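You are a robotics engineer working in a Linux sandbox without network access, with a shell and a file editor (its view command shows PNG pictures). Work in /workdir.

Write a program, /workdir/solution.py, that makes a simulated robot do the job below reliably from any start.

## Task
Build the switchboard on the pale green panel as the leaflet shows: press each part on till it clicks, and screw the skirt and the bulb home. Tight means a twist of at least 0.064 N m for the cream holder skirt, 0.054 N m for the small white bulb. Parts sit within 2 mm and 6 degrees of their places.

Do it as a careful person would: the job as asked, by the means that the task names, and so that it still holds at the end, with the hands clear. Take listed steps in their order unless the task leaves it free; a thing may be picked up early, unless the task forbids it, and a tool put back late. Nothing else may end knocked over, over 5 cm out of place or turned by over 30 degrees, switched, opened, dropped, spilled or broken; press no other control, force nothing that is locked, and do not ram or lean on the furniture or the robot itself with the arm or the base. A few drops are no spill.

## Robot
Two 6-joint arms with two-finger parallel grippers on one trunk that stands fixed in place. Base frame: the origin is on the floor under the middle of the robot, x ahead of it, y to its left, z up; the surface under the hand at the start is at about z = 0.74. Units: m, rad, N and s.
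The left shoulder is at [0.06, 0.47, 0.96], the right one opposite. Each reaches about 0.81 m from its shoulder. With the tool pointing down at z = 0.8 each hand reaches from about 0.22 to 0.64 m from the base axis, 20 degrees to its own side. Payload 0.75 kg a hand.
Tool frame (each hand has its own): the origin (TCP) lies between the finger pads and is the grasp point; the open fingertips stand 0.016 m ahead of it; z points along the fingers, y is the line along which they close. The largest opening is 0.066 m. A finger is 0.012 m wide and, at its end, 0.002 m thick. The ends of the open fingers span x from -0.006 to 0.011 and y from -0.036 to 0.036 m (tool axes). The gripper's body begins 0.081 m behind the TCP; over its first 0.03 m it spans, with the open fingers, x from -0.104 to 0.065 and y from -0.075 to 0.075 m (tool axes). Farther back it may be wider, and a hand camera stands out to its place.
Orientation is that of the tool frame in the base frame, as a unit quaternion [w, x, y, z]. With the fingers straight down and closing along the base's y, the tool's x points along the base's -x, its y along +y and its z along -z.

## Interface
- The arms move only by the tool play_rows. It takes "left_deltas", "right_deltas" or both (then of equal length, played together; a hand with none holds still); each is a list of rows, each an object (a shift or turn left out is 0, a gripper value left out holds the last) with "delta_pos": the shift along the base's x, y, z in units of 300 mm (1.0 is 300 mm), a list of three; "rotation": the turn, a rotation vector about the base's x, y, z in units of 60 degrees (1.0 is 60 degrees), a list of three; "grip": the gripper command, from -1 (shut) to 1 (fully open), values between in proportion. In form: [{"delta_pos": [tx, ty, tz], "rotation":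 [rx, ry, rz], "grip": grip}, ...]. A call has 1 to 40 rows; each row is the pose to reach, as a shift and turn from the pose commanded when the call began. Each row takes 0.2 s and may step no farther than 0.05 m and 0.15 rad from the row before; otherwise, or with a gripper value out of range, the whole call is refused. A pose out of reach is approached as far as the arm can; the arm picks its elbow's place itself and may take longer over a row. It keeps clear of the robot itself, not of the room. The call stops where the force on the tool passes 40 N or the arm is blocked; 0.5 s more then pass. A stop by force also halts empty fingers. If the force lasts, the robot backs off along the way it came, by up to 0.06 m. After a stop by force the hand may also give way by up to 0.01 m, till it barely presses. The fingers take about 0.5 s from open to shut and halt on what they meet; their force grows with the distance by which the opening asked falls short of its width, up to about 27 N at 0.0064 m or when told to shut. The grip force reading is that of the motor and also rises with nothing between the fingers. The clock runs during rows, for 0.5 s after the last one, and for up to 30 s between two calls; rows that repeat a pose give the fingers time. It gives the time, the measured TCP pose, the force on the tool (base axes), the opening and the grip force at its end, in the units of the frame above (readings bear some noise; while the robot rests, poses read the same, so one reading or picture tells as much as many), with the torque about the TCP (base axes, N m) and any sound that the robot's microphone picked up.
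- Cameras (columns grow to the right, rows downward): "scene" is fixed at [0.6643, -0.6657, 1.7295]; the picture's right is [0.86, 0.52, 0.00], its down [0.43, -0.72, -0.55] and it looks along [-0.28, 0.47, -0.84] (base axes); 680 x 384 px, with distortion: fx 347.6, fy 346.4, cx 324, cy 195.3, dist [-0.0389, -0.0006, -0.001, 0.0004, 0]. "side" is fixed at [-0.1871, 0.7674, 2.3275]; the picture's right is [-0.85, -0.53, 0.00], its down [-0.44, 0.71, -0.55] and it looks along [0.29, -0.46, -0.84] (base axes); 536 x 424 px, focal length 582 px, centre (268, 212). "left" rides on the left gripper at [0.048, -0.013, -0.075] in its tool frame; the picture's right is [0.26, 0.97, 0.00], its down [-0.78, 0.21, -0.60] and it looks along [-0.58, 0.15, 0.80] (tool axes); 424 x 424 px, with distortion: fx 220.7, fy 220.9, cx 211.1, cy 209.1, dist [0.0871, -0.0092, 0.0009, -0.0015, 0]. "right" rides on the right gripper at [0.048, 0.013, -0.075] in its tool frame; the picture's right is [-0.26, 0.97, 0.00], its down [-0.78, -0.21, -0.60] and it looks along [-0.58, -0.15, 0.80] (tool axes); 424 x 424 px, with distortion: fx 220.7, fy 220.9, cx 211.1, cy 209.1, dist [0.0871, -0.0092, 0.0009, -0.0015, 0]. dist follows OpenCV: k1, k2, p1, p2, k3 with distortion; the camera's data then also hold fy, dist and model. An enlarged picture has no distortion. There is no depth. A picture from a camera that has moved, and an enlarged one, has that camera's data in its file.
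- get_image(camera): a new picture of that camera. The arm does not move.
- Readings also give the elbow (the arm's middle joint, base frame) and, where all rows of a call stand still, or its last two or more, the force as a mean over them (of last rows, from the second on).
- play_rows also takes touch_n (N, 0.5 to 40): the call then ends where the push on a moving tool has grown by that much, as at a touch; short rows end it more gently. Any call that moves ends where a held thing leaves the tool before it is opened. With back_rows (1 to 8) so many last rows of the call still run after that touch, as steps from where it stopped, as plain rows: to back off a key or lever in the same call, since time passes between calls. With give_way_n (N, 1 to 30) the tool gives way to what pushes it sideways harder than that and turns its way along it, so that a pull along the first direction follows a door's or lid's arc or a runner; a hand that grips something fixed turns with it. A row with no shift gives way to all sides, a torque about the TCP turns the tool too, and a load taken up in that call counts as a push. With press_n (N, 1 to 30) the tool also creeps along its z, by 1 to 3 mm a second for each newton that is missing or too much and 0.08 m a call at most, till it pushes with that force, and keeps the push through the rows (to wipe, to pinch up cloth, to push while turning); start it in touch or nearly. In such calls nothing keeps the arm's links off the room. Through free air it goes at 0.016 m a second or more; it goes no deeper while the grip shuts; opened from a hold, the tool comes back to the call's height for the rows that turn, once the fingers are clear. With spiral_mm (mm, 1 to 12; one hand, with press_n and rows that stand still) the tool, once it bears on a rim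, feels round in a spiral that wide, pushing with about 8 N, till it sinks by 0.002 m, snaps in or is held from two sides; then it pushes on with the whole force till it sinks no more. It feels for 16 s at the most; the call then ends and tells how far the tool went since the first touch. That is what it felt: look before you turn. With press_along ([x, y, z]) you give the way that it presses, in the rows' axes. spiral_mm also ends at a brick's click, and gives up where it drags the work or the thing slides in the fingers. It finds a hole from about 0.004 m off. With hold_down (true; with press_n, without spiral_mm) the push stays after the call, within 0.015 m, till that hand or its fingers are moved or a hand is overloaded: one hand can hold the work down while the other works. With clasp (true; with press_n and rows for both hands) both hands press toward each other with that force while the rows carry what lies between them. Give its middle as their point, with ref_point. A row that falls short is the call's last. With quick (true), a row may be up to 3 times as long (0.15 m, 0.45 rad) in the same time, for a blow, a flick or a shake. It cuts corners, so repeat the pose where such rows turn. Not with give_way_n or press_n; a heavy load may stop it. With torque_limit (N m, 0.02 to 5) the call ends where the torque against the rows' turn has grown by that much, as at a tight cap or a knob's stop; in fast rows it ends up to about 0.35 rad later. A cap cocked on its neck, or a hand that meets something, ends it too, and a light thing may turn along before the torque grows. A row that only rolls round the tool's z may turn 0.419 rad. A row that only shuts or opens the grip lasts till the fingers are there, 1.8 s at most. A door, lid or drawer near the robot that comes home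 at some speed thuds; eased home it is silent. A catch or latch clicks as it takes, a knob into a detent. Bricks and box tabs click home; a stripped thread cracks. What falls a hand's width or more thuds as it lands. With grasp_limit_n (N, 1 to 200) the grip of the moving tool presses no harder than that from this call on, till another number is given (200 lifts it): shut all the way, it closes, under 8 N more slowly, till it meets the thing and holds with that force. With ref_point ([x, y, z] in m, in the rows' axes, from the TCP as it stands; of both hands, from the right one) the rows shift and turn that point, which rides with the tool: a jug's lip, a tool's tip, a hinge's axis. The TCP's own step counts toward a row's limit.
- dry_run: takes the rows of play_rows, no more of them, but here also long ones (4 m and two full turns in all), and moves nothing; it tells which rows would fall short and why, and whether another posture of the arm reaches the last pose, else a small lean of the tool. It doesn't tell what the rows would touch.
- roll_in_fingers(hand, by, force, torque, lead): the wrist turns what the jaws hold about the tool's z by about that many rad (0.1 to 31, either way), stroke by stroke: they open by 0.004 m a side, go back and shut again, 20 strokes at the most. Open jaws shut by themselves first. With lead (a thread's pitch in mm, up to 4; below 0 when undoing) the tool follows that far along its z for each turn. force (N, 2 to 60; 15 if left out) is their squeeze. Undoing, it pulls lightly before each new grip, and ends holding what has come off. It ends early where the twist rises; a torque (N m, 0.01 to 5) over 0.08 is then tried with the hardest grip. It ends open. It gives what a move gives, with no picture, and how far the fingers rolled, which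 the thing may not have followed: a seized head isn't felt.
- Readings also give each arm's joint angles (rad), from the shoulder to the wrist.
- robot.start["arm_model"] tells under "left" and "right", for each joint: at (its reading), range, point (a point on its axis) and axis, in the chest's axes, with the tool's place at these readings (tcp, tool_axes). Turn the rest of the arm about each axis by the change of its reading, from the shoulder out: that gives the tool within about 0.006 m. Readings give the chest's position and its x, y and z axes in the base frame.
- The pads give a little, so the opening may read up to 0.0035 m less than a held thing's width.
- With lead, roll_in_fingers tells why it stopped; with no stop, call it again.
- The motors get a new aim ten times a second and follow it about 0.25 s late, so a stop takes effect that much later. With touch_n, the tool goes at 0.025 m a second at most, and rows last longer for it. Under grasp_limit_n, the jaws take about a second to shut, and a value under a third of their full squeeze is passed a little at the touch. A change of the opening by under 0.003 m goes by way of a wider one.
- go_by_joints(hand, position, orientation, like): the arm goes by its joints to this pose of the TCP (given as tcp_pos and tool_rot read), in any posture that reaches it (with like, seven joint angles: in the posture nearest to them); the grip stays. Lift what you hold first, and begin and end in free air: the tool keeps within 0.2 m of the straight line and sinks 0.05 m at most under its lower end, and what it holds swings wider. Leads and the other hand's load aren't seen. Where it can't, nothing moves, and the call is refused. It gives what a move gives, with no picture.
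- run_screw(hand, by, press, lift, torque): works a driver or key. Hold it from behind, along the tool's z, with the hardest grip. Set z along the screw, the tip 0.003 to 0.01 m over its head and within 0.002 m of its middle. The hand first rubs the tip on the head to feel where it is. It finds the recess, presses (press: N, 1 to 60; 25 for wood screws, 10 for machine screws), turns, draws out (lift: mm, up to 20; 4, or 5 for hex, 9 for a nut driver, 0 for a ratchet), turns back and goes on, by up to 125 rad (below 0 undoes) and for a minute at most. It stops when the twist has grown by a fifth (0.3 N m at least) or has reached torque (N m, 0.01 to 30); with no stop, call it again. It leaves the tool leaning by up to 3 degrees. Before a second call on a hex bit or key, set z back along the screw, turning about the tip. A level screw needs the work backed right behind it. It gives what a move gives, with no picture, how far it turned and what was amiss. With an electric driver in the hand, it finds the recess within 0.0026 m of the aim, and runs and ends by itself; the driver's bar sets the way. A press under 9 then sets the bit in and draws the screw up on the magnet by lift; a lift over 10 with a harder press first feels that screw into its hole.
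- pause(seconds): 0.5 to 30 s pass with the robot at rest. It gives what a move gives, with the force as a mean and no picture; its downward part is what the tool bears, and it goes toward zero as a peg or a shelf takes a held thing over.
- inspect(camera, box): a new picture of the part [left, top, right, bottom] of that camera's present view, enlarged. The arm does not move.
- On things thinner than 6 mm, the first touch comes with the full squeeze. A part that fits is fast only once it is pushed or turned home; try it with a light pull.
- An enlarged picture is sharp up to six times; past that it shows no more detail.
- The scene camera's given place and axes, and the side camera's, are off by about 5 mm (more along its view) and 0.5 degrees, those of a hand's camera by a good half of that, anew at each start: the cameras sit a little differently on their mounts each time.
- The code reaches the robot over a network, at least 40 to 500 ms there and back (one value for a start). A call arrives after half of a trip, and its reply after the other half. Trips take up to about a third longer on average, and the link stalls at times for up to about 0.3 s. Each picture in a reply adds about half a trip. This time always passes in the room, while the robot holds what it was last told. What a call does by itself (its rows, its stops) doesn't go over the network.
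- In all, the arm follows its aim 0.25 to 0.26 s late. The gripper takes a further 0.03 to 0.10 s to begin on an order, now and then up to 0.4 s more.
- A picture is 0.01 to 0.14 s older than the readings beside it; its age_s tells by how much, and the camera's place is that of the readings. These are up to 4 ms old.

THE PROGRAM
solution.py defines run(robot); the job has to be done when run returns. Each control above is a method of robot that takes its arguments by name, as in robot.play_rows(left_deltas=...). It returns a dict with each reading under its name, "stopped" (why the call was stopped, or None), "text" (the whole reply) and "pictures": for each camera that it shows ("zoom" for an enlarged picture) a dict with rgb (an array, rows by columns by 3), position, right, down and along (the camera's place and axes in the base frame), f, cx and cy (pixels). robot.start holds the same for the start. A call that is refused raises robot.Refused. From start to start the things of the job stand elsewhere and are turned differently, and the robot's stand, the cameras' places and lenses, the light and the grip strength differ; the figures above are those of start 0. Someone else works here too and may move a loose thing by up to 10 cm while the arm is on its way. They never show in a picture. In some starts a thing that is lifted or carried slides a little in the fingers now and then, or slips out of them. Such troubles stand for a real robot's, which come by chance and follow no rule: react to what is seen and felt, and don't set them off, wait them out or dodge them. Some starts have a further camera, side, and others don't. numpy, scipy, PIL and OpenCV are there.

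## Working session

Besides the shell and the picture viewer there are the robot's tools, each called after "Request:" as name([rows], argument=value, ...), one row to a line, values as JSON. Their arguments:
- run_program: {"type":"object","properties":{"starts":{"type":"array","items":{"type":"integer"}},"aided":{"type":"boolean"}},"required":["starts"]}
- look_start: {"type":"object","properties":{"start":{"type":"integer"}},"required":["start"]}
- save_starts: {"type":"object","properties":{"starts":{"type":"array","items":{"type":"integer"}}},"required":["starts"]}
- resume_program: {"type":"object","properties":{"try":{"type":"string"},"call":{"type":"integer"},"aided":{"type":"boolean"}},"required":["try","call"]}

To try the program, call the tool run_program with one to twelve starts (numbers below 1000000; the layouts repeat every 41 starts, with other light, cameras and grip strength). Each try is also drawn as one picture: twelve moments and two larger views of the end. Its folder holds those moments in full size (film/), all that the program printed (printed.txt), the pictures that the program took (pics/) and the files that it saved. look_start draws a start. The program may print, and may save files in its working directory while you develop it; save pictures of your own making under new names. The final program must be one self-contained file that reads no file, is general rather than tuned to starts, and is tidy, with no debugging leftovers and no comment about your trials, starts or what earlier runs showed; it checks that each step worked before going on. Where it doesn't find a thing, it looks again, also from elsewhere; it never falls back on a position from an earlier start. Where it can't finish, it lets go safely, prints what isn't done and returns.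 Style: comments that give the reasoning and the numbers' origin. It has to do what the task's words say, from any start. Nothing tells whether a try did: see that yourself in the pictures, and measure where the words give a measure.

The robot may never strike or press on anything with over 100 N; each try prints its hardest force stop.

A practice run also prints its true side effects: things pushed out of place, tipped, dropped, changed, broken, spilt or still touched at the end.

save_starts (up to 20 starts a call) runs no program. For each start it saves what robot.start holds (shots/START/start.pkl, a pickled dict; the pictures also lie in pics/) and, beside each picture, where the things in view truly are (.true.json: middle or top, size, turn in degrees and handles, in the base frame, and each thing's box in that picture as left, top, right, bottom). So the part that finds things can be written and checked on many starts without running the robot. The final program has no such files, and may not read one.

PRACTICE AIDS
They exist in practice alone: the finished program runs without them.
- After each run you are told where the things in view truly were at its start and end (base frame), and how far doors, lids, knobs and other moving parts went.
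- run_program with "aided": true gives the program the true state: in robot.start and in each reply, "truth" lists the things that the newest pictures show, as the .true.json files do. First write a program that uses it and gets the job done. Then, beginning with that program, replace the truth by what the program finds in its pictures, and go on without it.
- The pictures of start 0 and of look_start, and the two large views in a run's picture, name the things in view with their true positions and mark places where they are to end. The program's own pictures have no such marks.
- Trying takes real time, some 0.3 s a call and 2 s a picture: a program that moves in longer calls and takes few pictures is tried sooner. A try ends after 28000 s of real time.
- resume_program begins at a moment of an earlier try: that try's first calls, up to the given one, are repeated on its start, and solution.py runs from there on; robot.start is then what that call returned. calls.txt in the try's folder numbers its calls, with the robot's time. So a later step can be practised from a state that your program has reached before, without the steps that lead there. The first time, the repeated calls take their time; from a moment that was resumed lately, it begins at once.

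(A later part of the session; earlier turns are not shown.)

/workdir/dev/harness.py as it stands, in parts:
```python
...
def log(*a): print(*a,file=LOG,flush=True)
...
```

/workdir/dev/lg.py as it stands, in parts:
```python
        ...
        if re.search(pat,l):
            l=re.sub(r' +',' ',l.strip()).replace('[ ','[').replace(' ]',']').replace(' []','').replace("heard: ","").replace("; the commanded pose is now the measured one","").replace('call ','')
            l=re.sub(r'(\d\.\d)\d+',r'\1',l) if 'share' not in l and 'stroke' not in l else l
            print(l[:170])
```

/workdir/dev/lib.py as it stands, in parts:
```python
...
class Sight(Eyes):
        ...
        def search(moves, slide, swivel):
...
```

Request:
run_program(starts=[0,1,4,5,7,9,10,11,14,15])

```text
start 0: the program ran to its end; ended at 2011 s after 1053 calls; force stops 0; side effects: none; picture: runs/023_start0/film.png
truly, at the start (base frame, m): black circuit breaker middle [0.453, 0.325, 0.761], turned 171.0 degrees; white fuse base middle [0.517, 0.093, 0.758], turned 111.0 degrees; white fuse carrier middle [0.558, 0.234, 0.762], turned 137.0 degrees; brown fuse base middle [0.626, 0.149, 0.755], turned 118.0 degrees; brown fuse carrier middle [0.521, 0.173, 0.762], turned 170.0 degrees; cream light switch middle [0.618, -0.129, 0.758], turned 110.0 degrees; cream light switch middle [0.323, 0.069, 0.761], turned -112.0 degrees; cream light switch middle [0.43, 0.037, 0.761], turned 161.0 degrees; rubber cable bush middle [0.292, 0.309, 0.748], turned 177.0 degrees; rubber cable bush middle [0.385, 0.263, 0.748], turned 73.0 degrees; pilot lamp body middle [0.637, 0.074, 0.752], turned -161.0 degrees; red lamp lens middle [0.42, 0.266, 0.748], turned -18.0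 degrees; grey fan regulator middle [0.301, -0.304, 0.763], turned -82.0 degrees; black regulator knob middle [0.497, -0.379, 0.757], turned -52.0 degrees; outlet contact base middle [0.369, -0.514, 0.759], turned -109.0 degrees; white outlet cover middle [0.498, -0.55, 0.755], turned -111.0 degrees
truly, at the end (base frame, m): black circuit breaker middle [0.489, -0.074, 0.785], turned 90.0 degrees; white fuse base middle [0.489, -0.122, 0.773], turned 90.0 degrees; white fuse carrier middle [0.488, -0.122, 0.785], turned 90.0 degrees; brown fuse base middle [0.489, -0.166, 0.773], turned -90.0 degrees; brown fuse carrier middle [0.488, -0.166, 0.784], turned 90.0 degrees; cream light switch middle [0.411, -0.108, 0.775], turned 91.0 degrees; cream light switch middle [0.411, -0.146, 0.775], turned 90.0 degrees; cream light switch middle [0.411, -0.07, 0.775], turned 90.0 degrees; rubber cable bush middle [0.366, -0.129, 0.772], turned -91.0 degrees; rubber cable bush middle [0.366, -0.089, 0.772], turned -85.0 degrees; pilot lamp body middle [0.496, -0.201, 0.776], turned -19.0 degrees; red lamp lens middle [0.496, -0.201, 0.789], turned 135.0 degrees; grey fan regulator middle [0.405, -0.199, 0.78], turned -90.0 degrees; black regulator knob middle [0.405, -0.199, 0.795], turned -117.0 degrees; outlet contact base middle [0.405, -0.268, 0.773], turned 90.0 degrees; white outlet cover middle [0.405, -0.268, 0.782], turned -90.0 degrees
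DONE [] []

start 1: the program ran to its end; ended at 3158 s after 1755 calls; force stops 2, the hardest at 40 N; side effects: sw bulb is still touched; picture: runs/023_start1/film.png
truly, at the start (base frame, m): black circuit breaker middle [0.612, 0.213, 0.769], turned -52.0 degrees; white fuse base middle [0.669, 0.349, 0.749], turned 154.0 degrees; white fuse carrier middle [0.638, 0.485, 0.751], turned -158.0 degrees; brown fuse base middle [0.525, 0.543, 0.749], turned 110.0 degrees; brown fuse carrier middle [0.515, 0.35, 0.762], turned 172.0 degrees; cream light switch middle [0.574, 0.382, 0.761], turned -61.0 degrees; cream light switch middle [0.408, 0.575, 0.752], turned 56.0 degrees; cream light switch middle [0.333, 0.416, 0.761], turned -179.0 degrees; rubber cable bush middle [0.295, 0.292, 0.748], turned 128.0 degrees; rubber cable bush middle [0.473, 0.233, 0.757], turned 91.0 degrees; pilot lamp body middle [0.285, 0.393, 0.752], turned 76.0 degrees; red lamp lens middle [0.421, 0.277, 0.757], turned 27.0 degrees; grey fan regulator middle [0.365, -0.158, 0.766], turned -80.0 degrees; black regulator knob middle [0.454, -0.301, 0.757], turned 113.0 degrees; outlet contact base middle [0.572, -0.115, 0.759], turned -73.0 degrees; white outlet cover middle [0.571, -0.257, 0.755], turned -62.0 degrees
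truly, at the end (base frame, m): black circuit breaker middle [0.488, 0.174, 0.785], turned 90.0 degrees; white fuse base middle [0.488, 0.126, 0.773], turned 90.0 degrees; white fuse carrier middle [0.488, 0.126, 0.784], turned 90.0 degrees; brown fuse base middle [0.488, 0.082, 0.773], turned -90.0 degrees; brown fuse carrier middle [0.487, 0.082, 0.785], turned 90.0 degrees; cream light switch middle [0.41, 0.179, 0.775], turned 90.0 degrees; cream light switch middle [0.41, 0.103, 0.775], turned 90.0 degrees; cream light switch middle [0.41, 0.141, 0.775], turned 90.0 degrees; rubber cable bush middle [0.365, 0.16, 0.772], turned 133.0 degrees; rubber cable bush middle [0.365, 0.12, 0.772], turned -89.0 degrees; pilot lamp body middle [0.495, 0.047, 0.777], turned -119.0 degrees; red lamp lens middle [0.495, 0.047, 0.79], turned 138.0 degrees; grey fan regulator middle [0.404, 0.05, 0.78], turned -180.0 degrees; black regulator knob middle [0.404, 0.05, 0.795], turned 4.0 degrees; outlet contact base middle [0.404, -0.019, 0.773], turned -90.0 degrees; white outlet cover middle [0.404, -0.019, 0.782], turned 90.0 degrees
FAILED [] SystemError('dev time cap')

start 4: the program ran to its end; ended at 3243 s after 1706 calls; force stops 0; side effects: sw skirt is still touched; picture: runs/023_start4/film.png
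truly, at the start (base frame, m): black circuit breaker middle [0.52, 0.201, 0.77], turned -153.0 degrees; white fuse base middle [0.379, 0.017, 0.758], turned -33.0 degrees; white fuse carrier middle [0.474, 0.043, 0.762], turned -140.0 degrees; brown fuse base middle [0.403, 0.3, 0.749], turned -92.0 degrees; brown fuse carrier middle [0.414, 0.111, 0.762], turned 81.0 degrees; cream light switch middle [0.316, 0.263, 0.752], turned 95.0 degrees; cream light switch middle [0.332, 0.133, 0.761], turned 35.0 degrees; cream light switch middle [0.533, 0.112, 0.761], turned 107.0 degrees; rubber cable bush middle [0.303, -0.13, 0.746], turned -95.0 degrees; rubber cable bush middle [0.623, -0.144, 0.748], turned -57.0 degrees; pilot lamp body middle [0.622, 0.173, 0.752], turned 131.0 degrees; red lamp lens middle [0.556, 0.037, 0.757], turned 150.0 degrees; grey fan regulator middle [0.477, -0.533, 0.766], turned -110.0 degrees; black regulator knob middle [0.348, -0.652, 0.748], turned -173.0 degrees; outlet contact base middle [0.589, -0.496, 0.759], turned 89.0 degrees; white outlet cover middle [0.446, -0.606, 0.752], turned 104.0 degrees
truly, at the end (base frame, m): black circuit breaker middle [0.491, -0.074, 0.785], turned 90.0 degrees; white fuse base middle [0.491, -0.122, 0.773], turned -90.0 degrees; white fuse carrier middle [0.491, -0.122, 0.784], turned -90.0 degrees; brown fuse base middle [0.491, -0.166, 0.773], turned 91.0 degrees; brown fuse carrier middle [0.492, -0.166, 0.784], turned -89.0 degrees; cream light switch middle [0.413, -0.147, 0.775], turned -90.0 degrees; cream light switch middle [0.413, -0.071, 0.775], turned 91.0 degrees; cream light switch middle [0.413, -0.109, 0.775], turned 90.0 degrees; rubber cable bush middle [0.623, -0.144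, 0.748], turned -57.0 degrees; pilot lamp body middle [0.498, -0.201, 0.776], turned 178.0 degrees; red lamp lens middle [0.498, -0.201, 0.789], turned -65.0 degrees; grey fan regulator middle [0.407, -0.2, 0.78], turned 90.0 degrees; black regulator knob middle [0.407, -0.2, 0.795], turned -41.0 degrees; outlet contact base middle [0.408, -0.269, 0.773], turned -90.0 degrees; white outlet cover middle [0.449, -0.607, 0.752], turned 99.0 degrees; lamp holder base middle [0.492, -0.26, 0.782], turned 28.0 degrees
FAILED [8, 9] SystemError('dev time cap')

start 5: the program ran to its end; ended at 3259 s after 1704 calls; force stops 0; side effects: sw bulb is still touched; picture: runs/023_start5/film.png
truly, at the start (base frame, m): black circuit breaker middle [0.348, 0.194, 0.77], turned 160.0 degrees; white fuse base middle [0.296, 0.165, 0.749], turned -1.0 degrees; white fuse carrier middle [0.482, 0.21, 0.762], turned 149.0 degrees; brown fuse base middle [0.571, 0.34, 0.758], turned -153.0 degrees; brown fuse carrier middle [0.295, 0.394, 0.753], turned -11.0 degrees; cream light switch middle [0.425, 0.445, 0.752], turned -147.0 degrees; cream light switch middle [0.407, 0.17, 0.761], turned 157.0 degrees; cream light switch middle [0.435, 0.269, 0.761], turned -115.0 degrees; rubber cable bush middle [0.388, 0.39, 0.757], turned 126.0 degrees; rubber cable bush middle [0.524, 0.195, 0.757], turned 74.0 degrees; pilot lamp body middle [0.619, 0.133, 0.749], turned -95.0 degrees; red lamp lens middle [0.267, 0.098, 0.749], turned -100.0 degrees; grey fan regulator middle [0.369, -0.387, 0.766], turned -66.0 degrees; black regulator knob middle [0.304, -0.42, 0.753], turned 0.0 degrees; outlet contact base middle [0.46, -0.326, 0.759], turned 97.0 degrees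; white outlet cover middle [0.618, -0.15, 0.752], turned -177.0 degrees
truly, at the end (base frame, m): black circuit breaker middle [0.487, 0.075, 0.785], turned 90.0 degrees; white fuse base middle [0.486, 0.027, 0.773], turned 90.0 degrees; white fuse carrier middle [0.486, 0.027, 0.784], turned -90.0 degrees; brown fuse base middle [0.486, -0.017, 0.773], turned 90.0 degrees; brown fuse carrier middle [0.486, -0.017, 0.784], turned 90.0 degrees; cream light switch middle [0.408, 0.041, 0.775], turned -90.0 degrees; cream light switch middle [0.409, 0.079, 0.775], turned 90.0 degrees; cream light switch middle [0.408, 0.003, 0.775], turned 90.0 degrees; rubber cable bush middle [0.363, 0.06, 0.772], turned 130.0 degrees; rubber cable bush middle [0.363, 0.02, 0.772], turned 48.0 degrees; pilot lamp body middle [0.493, -0.052, 0.776], turned 22.0 degrees; red lamp lens middle [0.493, -0.052, 0.789], turned -99.0 degrees; grey fan regulator middle [0.402, -0.05, 0.78], turned 0.0 degrees; black regulator knob middle [0.402, -0.05, 0.795], turned -165.0 degrees; outlet contact base middle [0.402, -0.119, 0.773], turned 90.0 degrees; white outlet cover middle [0.402, -0.119, 0.782], turned -90.0 degrees
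FAILED [] SystemError('dev time cap')

start 7: the program ran to its end; ended at 2259 s after 1338 calls; force stops 0; side effects: sw skirt is still touched; picture: runs/023_start7/film.png
truly, at the start (base frame, m): black circuit breaker middle [0.578, -0.08, 0.77], turned -94.0 degrees; white fuse base middle [0.362, 0.221, 0.758], turned 138.0 degrees; white fuse carrier middle [0.405, 0.042, 0.762], turned 150.0 degrees; brown fuse base middle [0.299, 0.173, 0.749], turned 178.0 degrees; brown fuse carrier middle [0.458, 0.277, 0.762], turned 26.0 degrees; cream light switch middle [0.301, -0.174, 0.757], turned -136.0 degrees; cream light switch middle [0.341, 0.289, 0.761], turned 120.0 degrees; cream light switch middle [0.693, 0.156, 0.752], turned -3.0 degrees; rubber cable bush middle [0.302, -0.049, 0.746], turned -86.0 degrees; rubber cable bush middle [0.443, 0.096, 0.757], turned -124.0 degrees; pilot lamp body middle [0.578, 0.202, 0.761], turned 107.0 degrees; red lamp lens middle [0.594, 0.274, 0.757], turned -101.0 degrees; grey fan regulator middle [0.585, -0.164, 0.766], turned -97.0 degrees; black regulator knob middle [0.635, -0.448, 0.748], turned 109.0 degrees; outlet contact base middle [0.536, -0.306, 0.759], turned 28.0 degrees; white outlet cover middle [0.297, -0.436, 0.751], turned -89.0 degrees
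truly, at the end (base frame, m): black circuit breaker middle [0.488, -0.025, 0.785], turned -90.0 degrees; white fuse base middle [0.489, -0.073, 0.773], turned -90.0 degrees; white fuse carrier middle [0.488, -0.073, 0.784], turned 90.0 degrees; brown fuse base middle [0.489, -0.117, 0.773], turned 89.0 degrees; brown fuse carrier middle [0.488, -0.117, 0.784], turned -90.0 degrees; cream light switch middle [0.41, -0.021, 0.775], turned -90.0 degrees; cream light switch middle [0.411, -0.059, 0.775], turned -90.0 degrees; cream light switch middle [0.411, -0.097, 0.775], turned 90.0 degrees; rubber cable bush middle [0.485, -0.447, 0.755], turned 90.0 degrees; rubber cable bush middle [0.365, -0.04, 0.772], turned -153.0 degrees; pilot lamp body middle [0.496, -0.152, 0.776], turned 93.0 degrees; red lamp lens middle [0.496, -0.152, 0.789], turned -125.0 degrees; grey fan regulator middle [0.405, -0.15, 0.78], turned 90.0 degrees; black regulator knob middle [0.405, -0.15, 0.795], turned -90.0 degrees; outlet contact base middle [0.405, -0.219, 0.773], turned -90.0 degrees; white outlet cover middle [0.297, -0.436, 0.751], turned -90.0 degrees
In getting clear: no place for the skirt as it is held.
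In getting clear: no place for the skirt as it is held.
In getting clear: no place for the skirt as it is held.
FAILED [9, 16] Trouble(Trouble('no place for the skirt as it is held'))

start 9: the program ran to its end; ended at 2362 s after 1403 calls; force stops 0; side effects: sw lens is still touched; picture: runs/023_start9/film.png
truly, at the start (base frame, m): black circuit breaker middle [0.722, 0.238, 0.761], turned -16.0 degrees; white fuse base middle [0.489, 0.349, 0.758], turned -88.0 degrees; white fuse carrier middle [0.392, 0.451, 0.753], turned -108.0 degrees; brown fuse base middle [0.598, 0.032, 0.758], turned 148.0 degrees; brown fuse carrier middle [0.361, 0.167, 0.762], turned 160.0 degrees; cream light switch middle [0.523, 0.446, 0.752], turned 81.0 degrees; cream light switch middle [0.673, 0.315, 0.752], turned -92.0 degrees; cream light switch middle [0.323, 0.293, 0.761], turned -15.0 degrees; rubber cable bush middle [0.51, 0.315, 0.757], turned 89.0 degrees; rubber cable bush middle [0.308, 0.402, 0.746], turned -138.0 degrees; pilot lamp body middle [0.442, 0.191, 0.761], turned 81.0 degrees; red lamp lens middle [0.557, 0.361, 0.757], turned -54.0 degrees; grey fan regulator middle [0.297, -0.239, 0.762], turned -1.0 degrees; black regulator knob middle [0.403, -0.206, 0.757], turned 98.0 degrees; outlet contact base middle [0.486, -0.214, 0.759], turned 28.0 degrees; white outlet cover middle [0.598, -0.161, 0.755], turned -43.0 degrees
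truly, at the end (base frame, m): black circuit breaker middle [0.489, 0.075, 0.785], turned -90.0 degrees; white fuse base middle [0.489, 0.027, 0.773], turned 90.0 degrees; white fuse carrier middle [0.488, 0.027, 0.784], turned 90.0 degrees; brown fuse base middle [0.489, -0.017, 0.773], turned 90.0 degrees; brown fuse carrier middle [0.488, -0.017, 0.784], turned -90.0 degrees; cream light switch middle [0.411, 0.003, 0.775], turned -90.0 degrees; cream light switch middle [0.411, 0.041, 0.775], turned -90.0 degrees; cream light switch middle [0.411, 0.079, 0.775], turned -90.0 degrees; rubber cable bush middle [0.51, 0.315, 0.757], turned 89.0 degrees; rubber cable bush middle [0.375, 0.183, 0.755], turned 60.0 degrees; pilot lamp body middle [0.496, -0.052, 0.776], turned 74.0 degrees; red lamp lens middle [0.557, 0.36, 0.836], turned -52.0 degrees; grey fan regulator middle [0.405, -0.05, 0.78], turned -90.0 degrees; black regulator knob middle [0.405, -0.05, 0.795], turned 23.0 degrees; outlet contact base middle [0.486, -0.214, 0.759], turned 28.0 degrees; white outlet cover middle [0.598, -0.161, 0.755], turned -43.0 degrees
In getting clear: no place for the lens as it is held.
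In getting clear: no place for the lens as it is held.
In getting clear: no place for the lens as it is held.
FAILED [8, 9, 13] Trouble(Trouble('no place for the lens as it is held'))

start 10: the program ran to its end; ended at 3324 s after 1585 calls; force stops 0; side effects: none; picture: runs/023_start10/film.png
truly, at the start (base frame, m): black circuit breaker middle [0.625, 0.087, 0.765], turned -2.0 degrees; white fuse base middle [0.317, 0.196, 0.758], turned 66.0 degrees; white fuse carrier middle [0.532, 0.099, 0.762], turned 27.0 degrees; brown fuse base middle [0.581, 0.016, 0.758], turned -64.0 degrees; brown fuse carrier middle [0.567, 0.174, 0.762], turned -156.0 degrees; cream light switch middle [0.297, 0.044, 0.757], turned -102.0 degrees; cream light switch middle [0.298, 0.311, 0.757], turned -115.0 degrees; cream light switch middle [0.474, 0.365, 0.752], turned -82.0 degrees; rubber cable bush middle [0.3, 0.107, 0.746], turned 94.0 degrees; rubber cable bush middle [0.565, 0.308, 0.757], turned -131.0 degrees; pilot lamp body middle [0.714, 0.272, 0.752], turned -102.0 degrees; red lamp lens middle [0.308, 0.393, 0.748], turned 114.0 degrees; grey fan regulator middle [0.61, -0.162, 0.765], turned 61.0 degrees; black regulator knob middle [0.336, -0.382, 0.757], turned -166.0 degrees; outlet contact base middle [0.333, -0.476, 0.759], turned -35.0 degrees; white outlet cover middle [0.48, -0.359, 0.755], turned -115.0 degrees
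truly, at the end (base frame, m): black circuit breaker middle [0.489, 0.026, 0.785], turned 90.0 degrees; white fuse base middle [0.489, -0.022, 0.773], turned -90.0 degrees; white fuse carrier middle [0.489, -0.022, 0.785], turned 89.0 degrees; brown fuse base middle [0.588, 0.021, 0.758], turned -64.0 degrees; brown fuse carrier middle [0.568, 0.175, 0.762], turned -156.0 degrees; cream light switch middle [0.411, 0.03, 0.775], turned 90.0 degrees; cream light switch middle [0.411, -0.008, 0.775], turned 90.0 degrees; cream light switch middle [0.411, -0.046, 0.775], turned 90.0 degrees; rubber cable bush middle [0.465, 0.332, 0.755], turned 9.0 degrees; rubber cable bush middle [0.366, -0.029, 0.772], turned -168.0 degrees; pilot lamp body middle [0.496, -0.101, 0.776], turned 124.0 degrees; red lamp lens middle [0.496, -0.101, 0.789], turned -36.0 degrees; grey fan regulator middle [0.405, -0.099, 0.78], turned -90.0 degrees; black regulator knob middle [0.405, -0.099, 0.795], turned -173.0 degrees; outlet contact base middle [0.405, -0.168, 0.773], turned 90.0 degrees; white outlet cover middle [0.405, -0.168, 0.782], turned 89.0 degrees
FAILED [2, 8] SystemError('dev time cap')

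start 11: the program ran to its end; ended at 1756 s after 1053 calls; force stops 0; side effects: none; picture: runs/023_start11/film.png
truly, at the start (base frame, m): black circuit breaker middle [0.33, 0.047, 0.77], turned 121.0 degrees; white fuse base middle [0.397, 0.261, 0.758], turned 162.0 degrees; white fuse carrier middle [0.305, 0.159, 0.753], turned -179.0 degrees; brown fuse base middle [0.596, 0.002, 0.758], turned 0.0 degrees; brown fuse carrier middle [0.578, 0.276, 0.762], turned 122.0 degrees; cream light switch middle [0.287, 0.361, 0.752], turned 105.0 degrees; cream light switch middle [0.493, 0.319, 0.752], turned 81.0 degrees; cream light switch middle [0.416, 0.355, 0.752], turned -41.0 degrees; rubber cable bush middle [0.531, 0.214, 0.757], turned 135.0 degrees; rubber cable bush middle [0.627, 0.093, 0.748], turned -145.0 degrees; pilot lamp body middle [0.624, 0.185, 0.752], turned -73.0 degrees; red lamp lens middle [0.336, 0.292, 0.757], turned 31.0 degrees; grey fan regulator middle [0.338, -0.349, 0.766], turned 169.0 degrees; black regulator knob middle [0.581, -0.243, 0.757], turned -120.0 degrees; outlet contact base middle [0.318, -0.618, 0.75], turned -64.0 degrees; white outlet cover middle [0.597, -0.382, 0.755], turned -68.0 degrees
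truly, at the end (base frame, m): black circuit breaker middle [0.488, -0.024, 0.785], turned 90.0 degrees; white fuse base middle [0.488, -0.072, 0.773], turned -90.0 degrees; white fuse carrier middle [0.487, -0.072, 0.784], turned 89.0 degrees; brown fuse base middle [0.488, -0.116, 0.773], turned -90.0 degrees; brown fuse carrier middle [0.487, -0.116, 0.784], turned -90.0 degrees; cream light switch middle [0.41, -0.02, 0.775], turned -90.0 degrees; cream light switch middle [0.41, -0.058, 0.775], turned 90.0 degrees; cream light switch middle [0.41, -0.096, 0.775], turned 90.0 degrees; rubber cable bush middle [0.365, -0.079, 0.772], turned 132.0 degrees; rubber cable bush middle [0.365, -0.039, 0.772], turned -162.0 degrees; pilot lamp body middle [0.495, -0.151, 0.776], turned 147.0 degrees; red lamp lens middle [0.495, -0.151, 0.789], turned 125.0 degrees; grey fan regulator middle [0.404, -0.149, 0.78], turned -90.0 degrees; black regulator knob middle [0.404, -0.149, 0.795], turned -106.0 degrees; outlet contact base middle [0.404, -0.218, 0.773], turned -90.0 degrees; white outlet cover middle [0.404, -0.218, 0.782], turned 90.0 degrees
DONE [] []

start 14: the program ran to its end; ended at 3114 s after 1621 calls; force stops 2, the hardest at 40 N; side effects: none; picture: runs/023_start14/film.png
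truly, at the start (base frame, m): black circuit breaker middle [0.601, 0.217, 0.77], turned -90.0 degrees; white fuse base middle [0.496, 0.49, 0.749], turned -95.0 degrees; white fuse carrier middle [0.652, 0.3, 0.762], turned -83.0 degrees; brown fuse base middle [0.401, 0.412, 0.758], turned 155.0 degrees; brown fuse carrier middle [0.547, 0.387, 0.762], turned 162.0 degrees; cream light switch middle [0.497, 0.209, 0.761], turned 13.0 degrees; cream light switch middle [0.575, 0.313, 0.761], turned 49.0 degrees; cream light switch middle [0.464, 0.405, 0.761], turned 171.0 degrees; rubber cable bush middle [0.346, 0.351, 0.748], turned -36.0 degrees; rubber cable bush middle [0.611, 0.069, 0.757], turned -47.0 degrees; pilot lamp body middle [0.367, 0.179, 0.761], turned 29.0 degrees; red lamp lens middle [0.418, 0.478, 0.748], turned 89.0 degrees; grey fan regulator middle [0.498, -0.287, 0.766], turned 148.0 degrees; black regulator knob middle [0.318, -0.189, 0.748], turned -177.0 degrees; outlet contact base middle [0.354, -0.428, 0.75], turned 30.0 degrees; white outlet cover middle [0.666, -0.27, 0.752], turned -161.0 degrees
truly, at the end (base frame, m): black circuit breaker middle [0.536, 0.125, 0.785], turned -90.0 degrees; white fuse base middle [0.535, 0.077, 0.773], turned 90.0 degrees; white fuse carrier middle [0.535, 0.077, 0.784], turned -90.0 degrees; brown fuse base middle [0.535, 0.033, 0.773], turned -90.0 degrees; brown fuse carrier middle [0.535, 0.033, 0.785], turned -90.0 degrees; cream light switch middle [0.458, 0.129, 0.775], turned -90.0 degrees; cream light switch middle [0.457, 0.091, 0.775], turned 90.0 degrees; cream light switch middle [0.457, 0.053, 0.775], turned -90.0 degrees; rubber cable bush middle [0.346, 0.351, 0.748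], turned -36.0 degrees; rubber cable bush middle [0.609, 0.069, 0.757], turned -47.0 degrees; pilot lamp body middle [0.542, -0.002, 0.775], turned 152.0 degrees; red lamp lens middle [0.542, -0.002, 0.789], turned 145.0 degrees; grey fan regulator middle [0.451, 0.0, 0.78], turned 0.0 degrees; black regulator knob middle [0.451, 0.0, 0.795], turned -19.0 degrees; outlet contact base middle [0.451, -0.069, 0.773], turned -90.0 degrees; white outlet cover middle [0.451, -0.069, 0.782], turned -90.0 degrees
FAILED [8, 9] SystemError('dev time cap')

start 15: the program ran to its end; ended at 3392 s after 1572 calls; force stops 0; side effects: none; picture: runs/023_start15/film.png
truly, at the start (base frame, m): black circuit breaker middle [0.484, 0.303, 0.77], turned 119.0 degrees; white fuse base middle [0.711, 0.28, 0.749], turned -111.0 degrees; white fuse carrier middle [0.648, 0.047, 0.762], turned -82.0 degrees; brown fuse base middle [0.378, 0.336, 0.758], turned 55.0 degrees; brown fuse carrier middle [0.592, 0.38, 0.751], turned 59.0 degrees; cream light switch middle [0.551, 0.406, 0.752], turned 98.0 degrees; cream light switch middle [0.546, 0.121, 0.761], turned 110.0 degrees; cream light switch middle [0.414, 0.137, 0.761], turned -103.0 degrees; rubber cable bush middle [0.63, 0.22, 0.757], turned -71.0 degrees; rubber cable bush middle [0.614, 0.006, 0.757], turned -156.0 degrees; pilot lamp body middle [0.466, 0.38, 0.752], turned 62.0 degrees; red lamp lens middle [0.626, 0.187, 0.757], turned 60.0 degrees; grey fan regulator middle [0.434, -0.249, 0.766], turned -99.0 degrees; black regulator knob middle [0.348, -0.068, 0.752], turned 98.0 degrees; outlet contact base middle [0.44, -0.459, 0.759], turned -69.0 degrees; white outlet cover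 middle [0.392, -0.319, 0.755], turned -7.0 degrees
truly, at the end (base frame, m): black circuit breaker middle [0.537, 0.024, 0.785], turned -90.0 degrees; white fuse base middle [0.537, -0.024, 0.773], turned 90.0 degrees; white fuse carrier middle [0.65, 0.044, 0.762], turned -82.0 degrees; brown fuse base middle [0.537, -0.068, 0.773], turned -90.0 degrees; brown fuse carrier middle [0.537, -0.068, 0.784], turned -90.0 degrees; cream light switch middle [0.459, -0.01, 0.775], turned -90.0 degrees; cream light switch middle [0.459, -0.048, 0.775], turned 90.0 degrees; cream light switch middle [0.459, 0.028, 0.775], turned 90.0 degrees; rubber cable bush middle [0.414, 0.009, 0.772], turned -93.0 degrees; rubber cable bush middle [0.614, 0.005, 0.757], turned -156.0 degrees; pilot lamp body middle [0.544, -0.103, 0.776], turned -3.0 degrees; red lamp lens middle [0.544, -0.103, 0.789], turned -168.0 degrees; grey fan regulator middle [0.453, -0.101, 0.78], turned -90.0 degrees; black regulator knob middle [0.453, -0.101, 0.795], turned 59.0 degrees; outlet contact base middle [0.453, -0.17, 0.773], turned 90.0 degrees; white outlet cover middle [0.453, -0.17, 0.782], turned 90.0 degrees
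FAILED [3, 9] SystemError('dev time cap')
```

```bash
cd /workdir; cat > dev/sm.py <<'E'
import sys,re,glob,collections
for f in sorted(glob.glob('/workdir/runs/%s/log.txt'%sys.argv[1]),key=lambda f:int(re.findall(r'start(\d+)',f)[0])):
    L=open(f).read(); print('##',f.split('/')[-2],re.findall(r'cpu.*',L)[-1:] ,re.findall(r'DONE.*',L))
    parts=re.split(r'===== ',L); calls=[int(c) for c in re.findall(r'== state \w+ call (\d+)',L)]+[max([0]+[int(c) for c in re.findall(r'call (\d+)',L)])]
    for k,p in enumerate(parts):
        tr=collections.Counter(re.sub(r'^Trouble |the |[\d.]+','',t)[:60] for t in re.findall(r'TROUBLE (.*?) [\w>]*\n',p))
        pops=len(re.findall(r'!! .*pop',p)); n=calls[k]-calls[k-1] if 0<k<len(calls) else 0
        if tr or pops>int(sys.argv[2] if len(sys.argv)>2 else 0) or 'UNBAL' in p or 'FAILED' in p or n>110:
            print('  ',re.sub(r"[(']|,.*",'',p.split('\n')[0])[:18] if k else 'prep','n%d'%n,'pop%d'%pops if pops else '','UNBAL' if 'UNBAL' in p else '','FAILED' if 'STEP FAILED' in p else '',dict(tr) or '')
E
python3 dev/sm.py '023_*'
```

```text
## 023_start0 ['cpu 210 real 1573 rss 788'] ['DONE [] []']
   13 lens n71 pop1   
   18 bulb n165 pop1   {'Missing holder is not in its seat as it should be': 2}
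## 023_start1 ['cpu 353 real 2705 rss 823'] []
   16 skirt n181 pop2   {'Missing holder is not in its seat as it should be': 1}
   18 bulb n379 pop12 UNBAL  {'Missing holder is not in its seat as it should be': 3, 'Missing outlet base is not in its seat as it should be': 1, 'bulb does not come home': 2}
## 023_start4 ['cpu 554 real 2704 rss 560'] []
   8 bush n445   FAILED 
   9 bush n443   FAILED 
   13 lens n131 pop1   {'lens does not go into its seat': 3}
## 023_start5 ['cpu 302 real 2708 rss 864'] []
   4 brown carrier n33 pop1   
   11 lamp body n119    
   13 lens n202 pop6 UNBAL  {'seat is not to be made out': 1}
   18 bulb n654 pop7   {'bulb does not come home': 3}
## 023_start7 ['cpu 407 real 2034 rss 611'] []
   3 white carrier n45 pop1   
   9 bush n446   FAILED 
   12 knob n218    {'knob is not to be found': 1}
   13 lens n60 pop1   
   16 skirt n0   FAILED {'no place for skirt as it is held': 6}
## 023_start9 ['cpu 502 real 2266 rss 448'] []
   2 brown base n51    {'brown base is not in fingers': 1}
   8 bush n446   FAILED 
   9 bush n450   FAILED 
   12 knob n57 pop1   {'knob does not go into its seat': 1}
   13 lens n0   FAILED {'no place for lens as it is held': 6}
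## 023_start10 ['cpu 533 real 2701 rss 673'] []
   2 brown base n122   FAILED {'brown base is not in fingers': 6}
   8 bush n448   FAILED 
   9 bush n263    
   12 knob n49 pop1   
   13 lens n47 pop1   
   18 bulb n33 pop1   {'Missing holder is not in its seat as it should be': 1}
## 023_start11 ['cpu 146 real 1356 rss 762'] ['DONE [] []']
   13 lens n90 pop1   {'lens has slid in fingers': 1, 'lens does not go into its seat': 1}
   16 skirt n118 pop1   
   18 bulb n168 pop3   
## 023_start14 ['cpu 327 real 2701 rss 750'] []
   3 white carrier n60 pop1   {'white carrier has slid in fingers': 1}
   8 bush n66   FAILED {'no grasp takes bush to its seat': 6}
   9 bush n66   FAILED {'no grasp takes bush to its seat': 6}
   12 knob n56    {'knob does not go into its seat': 1}
   13 lens n40 pop1   
   18 bulb n130 pop4 UNBAL  {'bulb does not come home': 3}
## 023_start15 ['cpu 566 real 2701 rss 680'] []
   2 brown base n290    {'brown base is not to be found': 1}
   3 white carrier n123   FAILED {'white carrier is not in fingers': 6}
   9 bush n119   FAILED {'no grasp takes bush to its seat': 6}
   12 knob n155    
   16 skirt n195 pop1   
   18 bulb n0    {'bulb is not in fingers as it should be': 3}
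```

```bash
cd /workdir; cat > dev/st.py <<'E'
import sys,re,glob
# usage: st.py RUN STEP REGEX [first last]
L=open('/workdir/runs/%s/log.txt'%sys.argv[1]).read(); p=[p for p in L.split('===== ') if p.startswith(sys.argv[2]+' ')][0]
out=[]
for l in p.split('\n'):
    if re.search(sys.argv[3],l):
        l=re.sub(r' +',' ',l.strip()).replace('[ ','[').replace(' ]',']').replace(' []','').replace("heard: ","").replace("; the commanded pose is now the measured one","").replace('call ','').replace('share ','')
        l=re.sub(r'\[[^\]\']*\]',lambda m:re.sub(r'(\d\.\d)\d+',r'\1',m.group(0)),l) if 'place' not in l else l
        out.append(l[:150])
a,b=(int(sys.argv[4]),int(sys.argv[5])) if len(sys.argv)>4 else (0,60)
print('##',sys.argv[1],sys.argv[2],len(out)); print('\n'.join(out[a:b]))
E
python3 dev/st.py 023_start4 8 'see |plan|place|held|lying' 0 22; python3 dev/st.py 023_start9 8 'see |plan|place|held' 0 18;  python3 dev/st.py 023_start14 8 'see |plan|place|held|TROU' 0 6; python3 dev/st.py 023_start7 9 'see |plan|place' 0 15
```

```text
## 023_start4 8 144
107_see bush 90 q0.71 (305 -128)
plan right total 19.6 ROUGH inf pinch [0.0 3. 8.6] lean 0 in part 90 w 14
109_lying 0.65 [-0.2 0.7 -0.0]
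110_held 0.76 w 12.4 [-0.1 0.5 -0.1] [-0. -0.2 0.0]
place: direct inf via 0.1 + inf [0.47 -0.44 0.76] up 0.0
111_held 0.81 w 12.4 [0.0 0.2 -0.0] [-0. -0. -0.0]
112_see bush 90 q0.70 (478 -445)
plan right total 19.6 ROUGH inf pinch [0.0 3. 8.6] lean 0 in part 90 w 14
114_lying 0.77 [-0.2 -0.0 -0.0]
115_held 0.78 w 12.3 [0.8 0.0 -0.] [0. -1.2 -0.0]
place: direct inf via 0.0 + inf [0.28 -0.13 0.75] up 0.0
116_held 0.73 w 12.3 [0.0 0.0 -0.0] [0. -0.1 0.0]
117_see bush 90 q0.75 (284 -123)
plan right total 19.6 ROUGH inf pinch [0.0 3. 8.6] lean 0 in part 90 w 14
119_lying 0.83 [-0.5 -0.0 0.]
120_held 0.79 w 12.3 [-0.2 0.8 0.0] [-0.0 0.0 0.2]
place: direct inf via 0.0 + inf [0.29 -0.08 0.75] up 0.0
121_held 0.86 w 12.3 [0.1 0.2 -0.5] [-0. -0.1 0.0]
122_see bush 90 q0.79 (289 -71)
plan right total 19.7 ROUGH inf pinch [0.0 3. 8.6] lean 0 in part 90 w 14
124_lying 0.74 [-0.5 -0.3 -0.1]
125_held 0.75 w 12.2 [-1.8 0.3 -0.5] [-0. -0.6 -0.0]
## 023_start9 8 120
088_see bush 90 q0.68 (314 401)
plan left total 19.7 ROUGH inf pinch [0.0 3. 8.6] lean 7 in part 82 w 14
091_held 0.60 w 12.0 [-0.4 0.0 -1.2] [0. -1.4 -0.0]
place: direct inf via 0.7 + inf [0.28 0.07 0.75] up 0.0
092_held 0.74 w 12.0 [0.4 0.1 -0.5] [-0.0 -0.3 0.0]
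093_see bush 90 q0.80 (289 67)
plan left total 19.6 ROUGH inf pinch [0.0 3. 8.6] lean 0 in part 90 w 14
096_held 0.91 w 12.0 [-0.7 0.1 -0.7] [-0. -0.1 0.0]
place: direct inf via 0.4 + inf [0.49 0.38 0.76] up 0.0
097_held 0.92 w 12.0 [0.1 -0. -0.3] [0. -0.3 -0.0]
098_see bush 90 q0.79 (488 375)
plan left total 19.6 ROUGH inf pinch [0.0 3. 8.6] lean 0 in part 90 w 14
101_held 0.71 w 12.8 [-1.0 -0.1 -1.4] [0. -0.6 -0.0]
place: direct inf via 0.5 + inf [0.39 0.19 0.76] up 0.0
102_held 0.73 w 12.8 [0.1 -0.1 -0.4] [0. 0.1 0.0]
103_see bush 90 q0.88 (384 197)
plan left total 19.6 ROUGH inf pinch [0.0 3. 8.6] lean 0 in part 90 w 14
106_held 0.78 w 11.9 [-0.5 -0.4 0.0] [0. -0.5 0.0]
## 023_start14 8 17
097_see bush 0 q0.83 (612 64)
TROUBLE Trouble no grasp takes the bush to its seat fetch>taking>taking
100_see cover 39 q0.25 (709 131); bush 0 q0.59 (612 64)
102_see bush 0 q0.87 (612 64)
TROUBLE Trouble no grasp takes the bush to its seat fetch>taking>taking
105_see bush 0 q0.63 (612 64)
## 023_start7 9 72
116_see bush 90 q0.83 (466 -328)
plan right total 19.6 ROUGH inf pinch [0.0 3. 8.6] lean 0 in part 90 w 14
place: direct inf via 0.0 + inf [0.28 0.01 0.75] up 0.0
121_see bush 90 q0.73 (274 12)
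plan right total 19.7 ROUGH inf pinch [0.0 3. 8.6] lean 0 in part 90 w 14
place: direct inf via 0.0 + inf [0.47 -0.38 0.76] up 0.0
126_see bush 90 q0.82 (482 -374)
plan right total 19.6 ROUGH inf pinch [0.0 3. 8.6] lean 0 in part 90 w 14
place: direct inf via 0.0 + inf [0.48 -0.45 0.76] up 0.0
131_see bush 90 q0.82 (486 -441)
plan right total 19.6 ROUGH inf pinch [0.0 3. 8.6] lean 0 in part 90 w 14
place: direct inf via 0.4 + inf [0.48 -0.44 0.76] up 0.0
136_see bush 90 q0.71 (489 -445)
plan right total 19.6 ROUGH inf pinch [0.0 3. 8.6] lean 0 in part 90 w 14
place: direct inf via 0.2 + inf [0.29 -0.06 0.75] up 0.0
```

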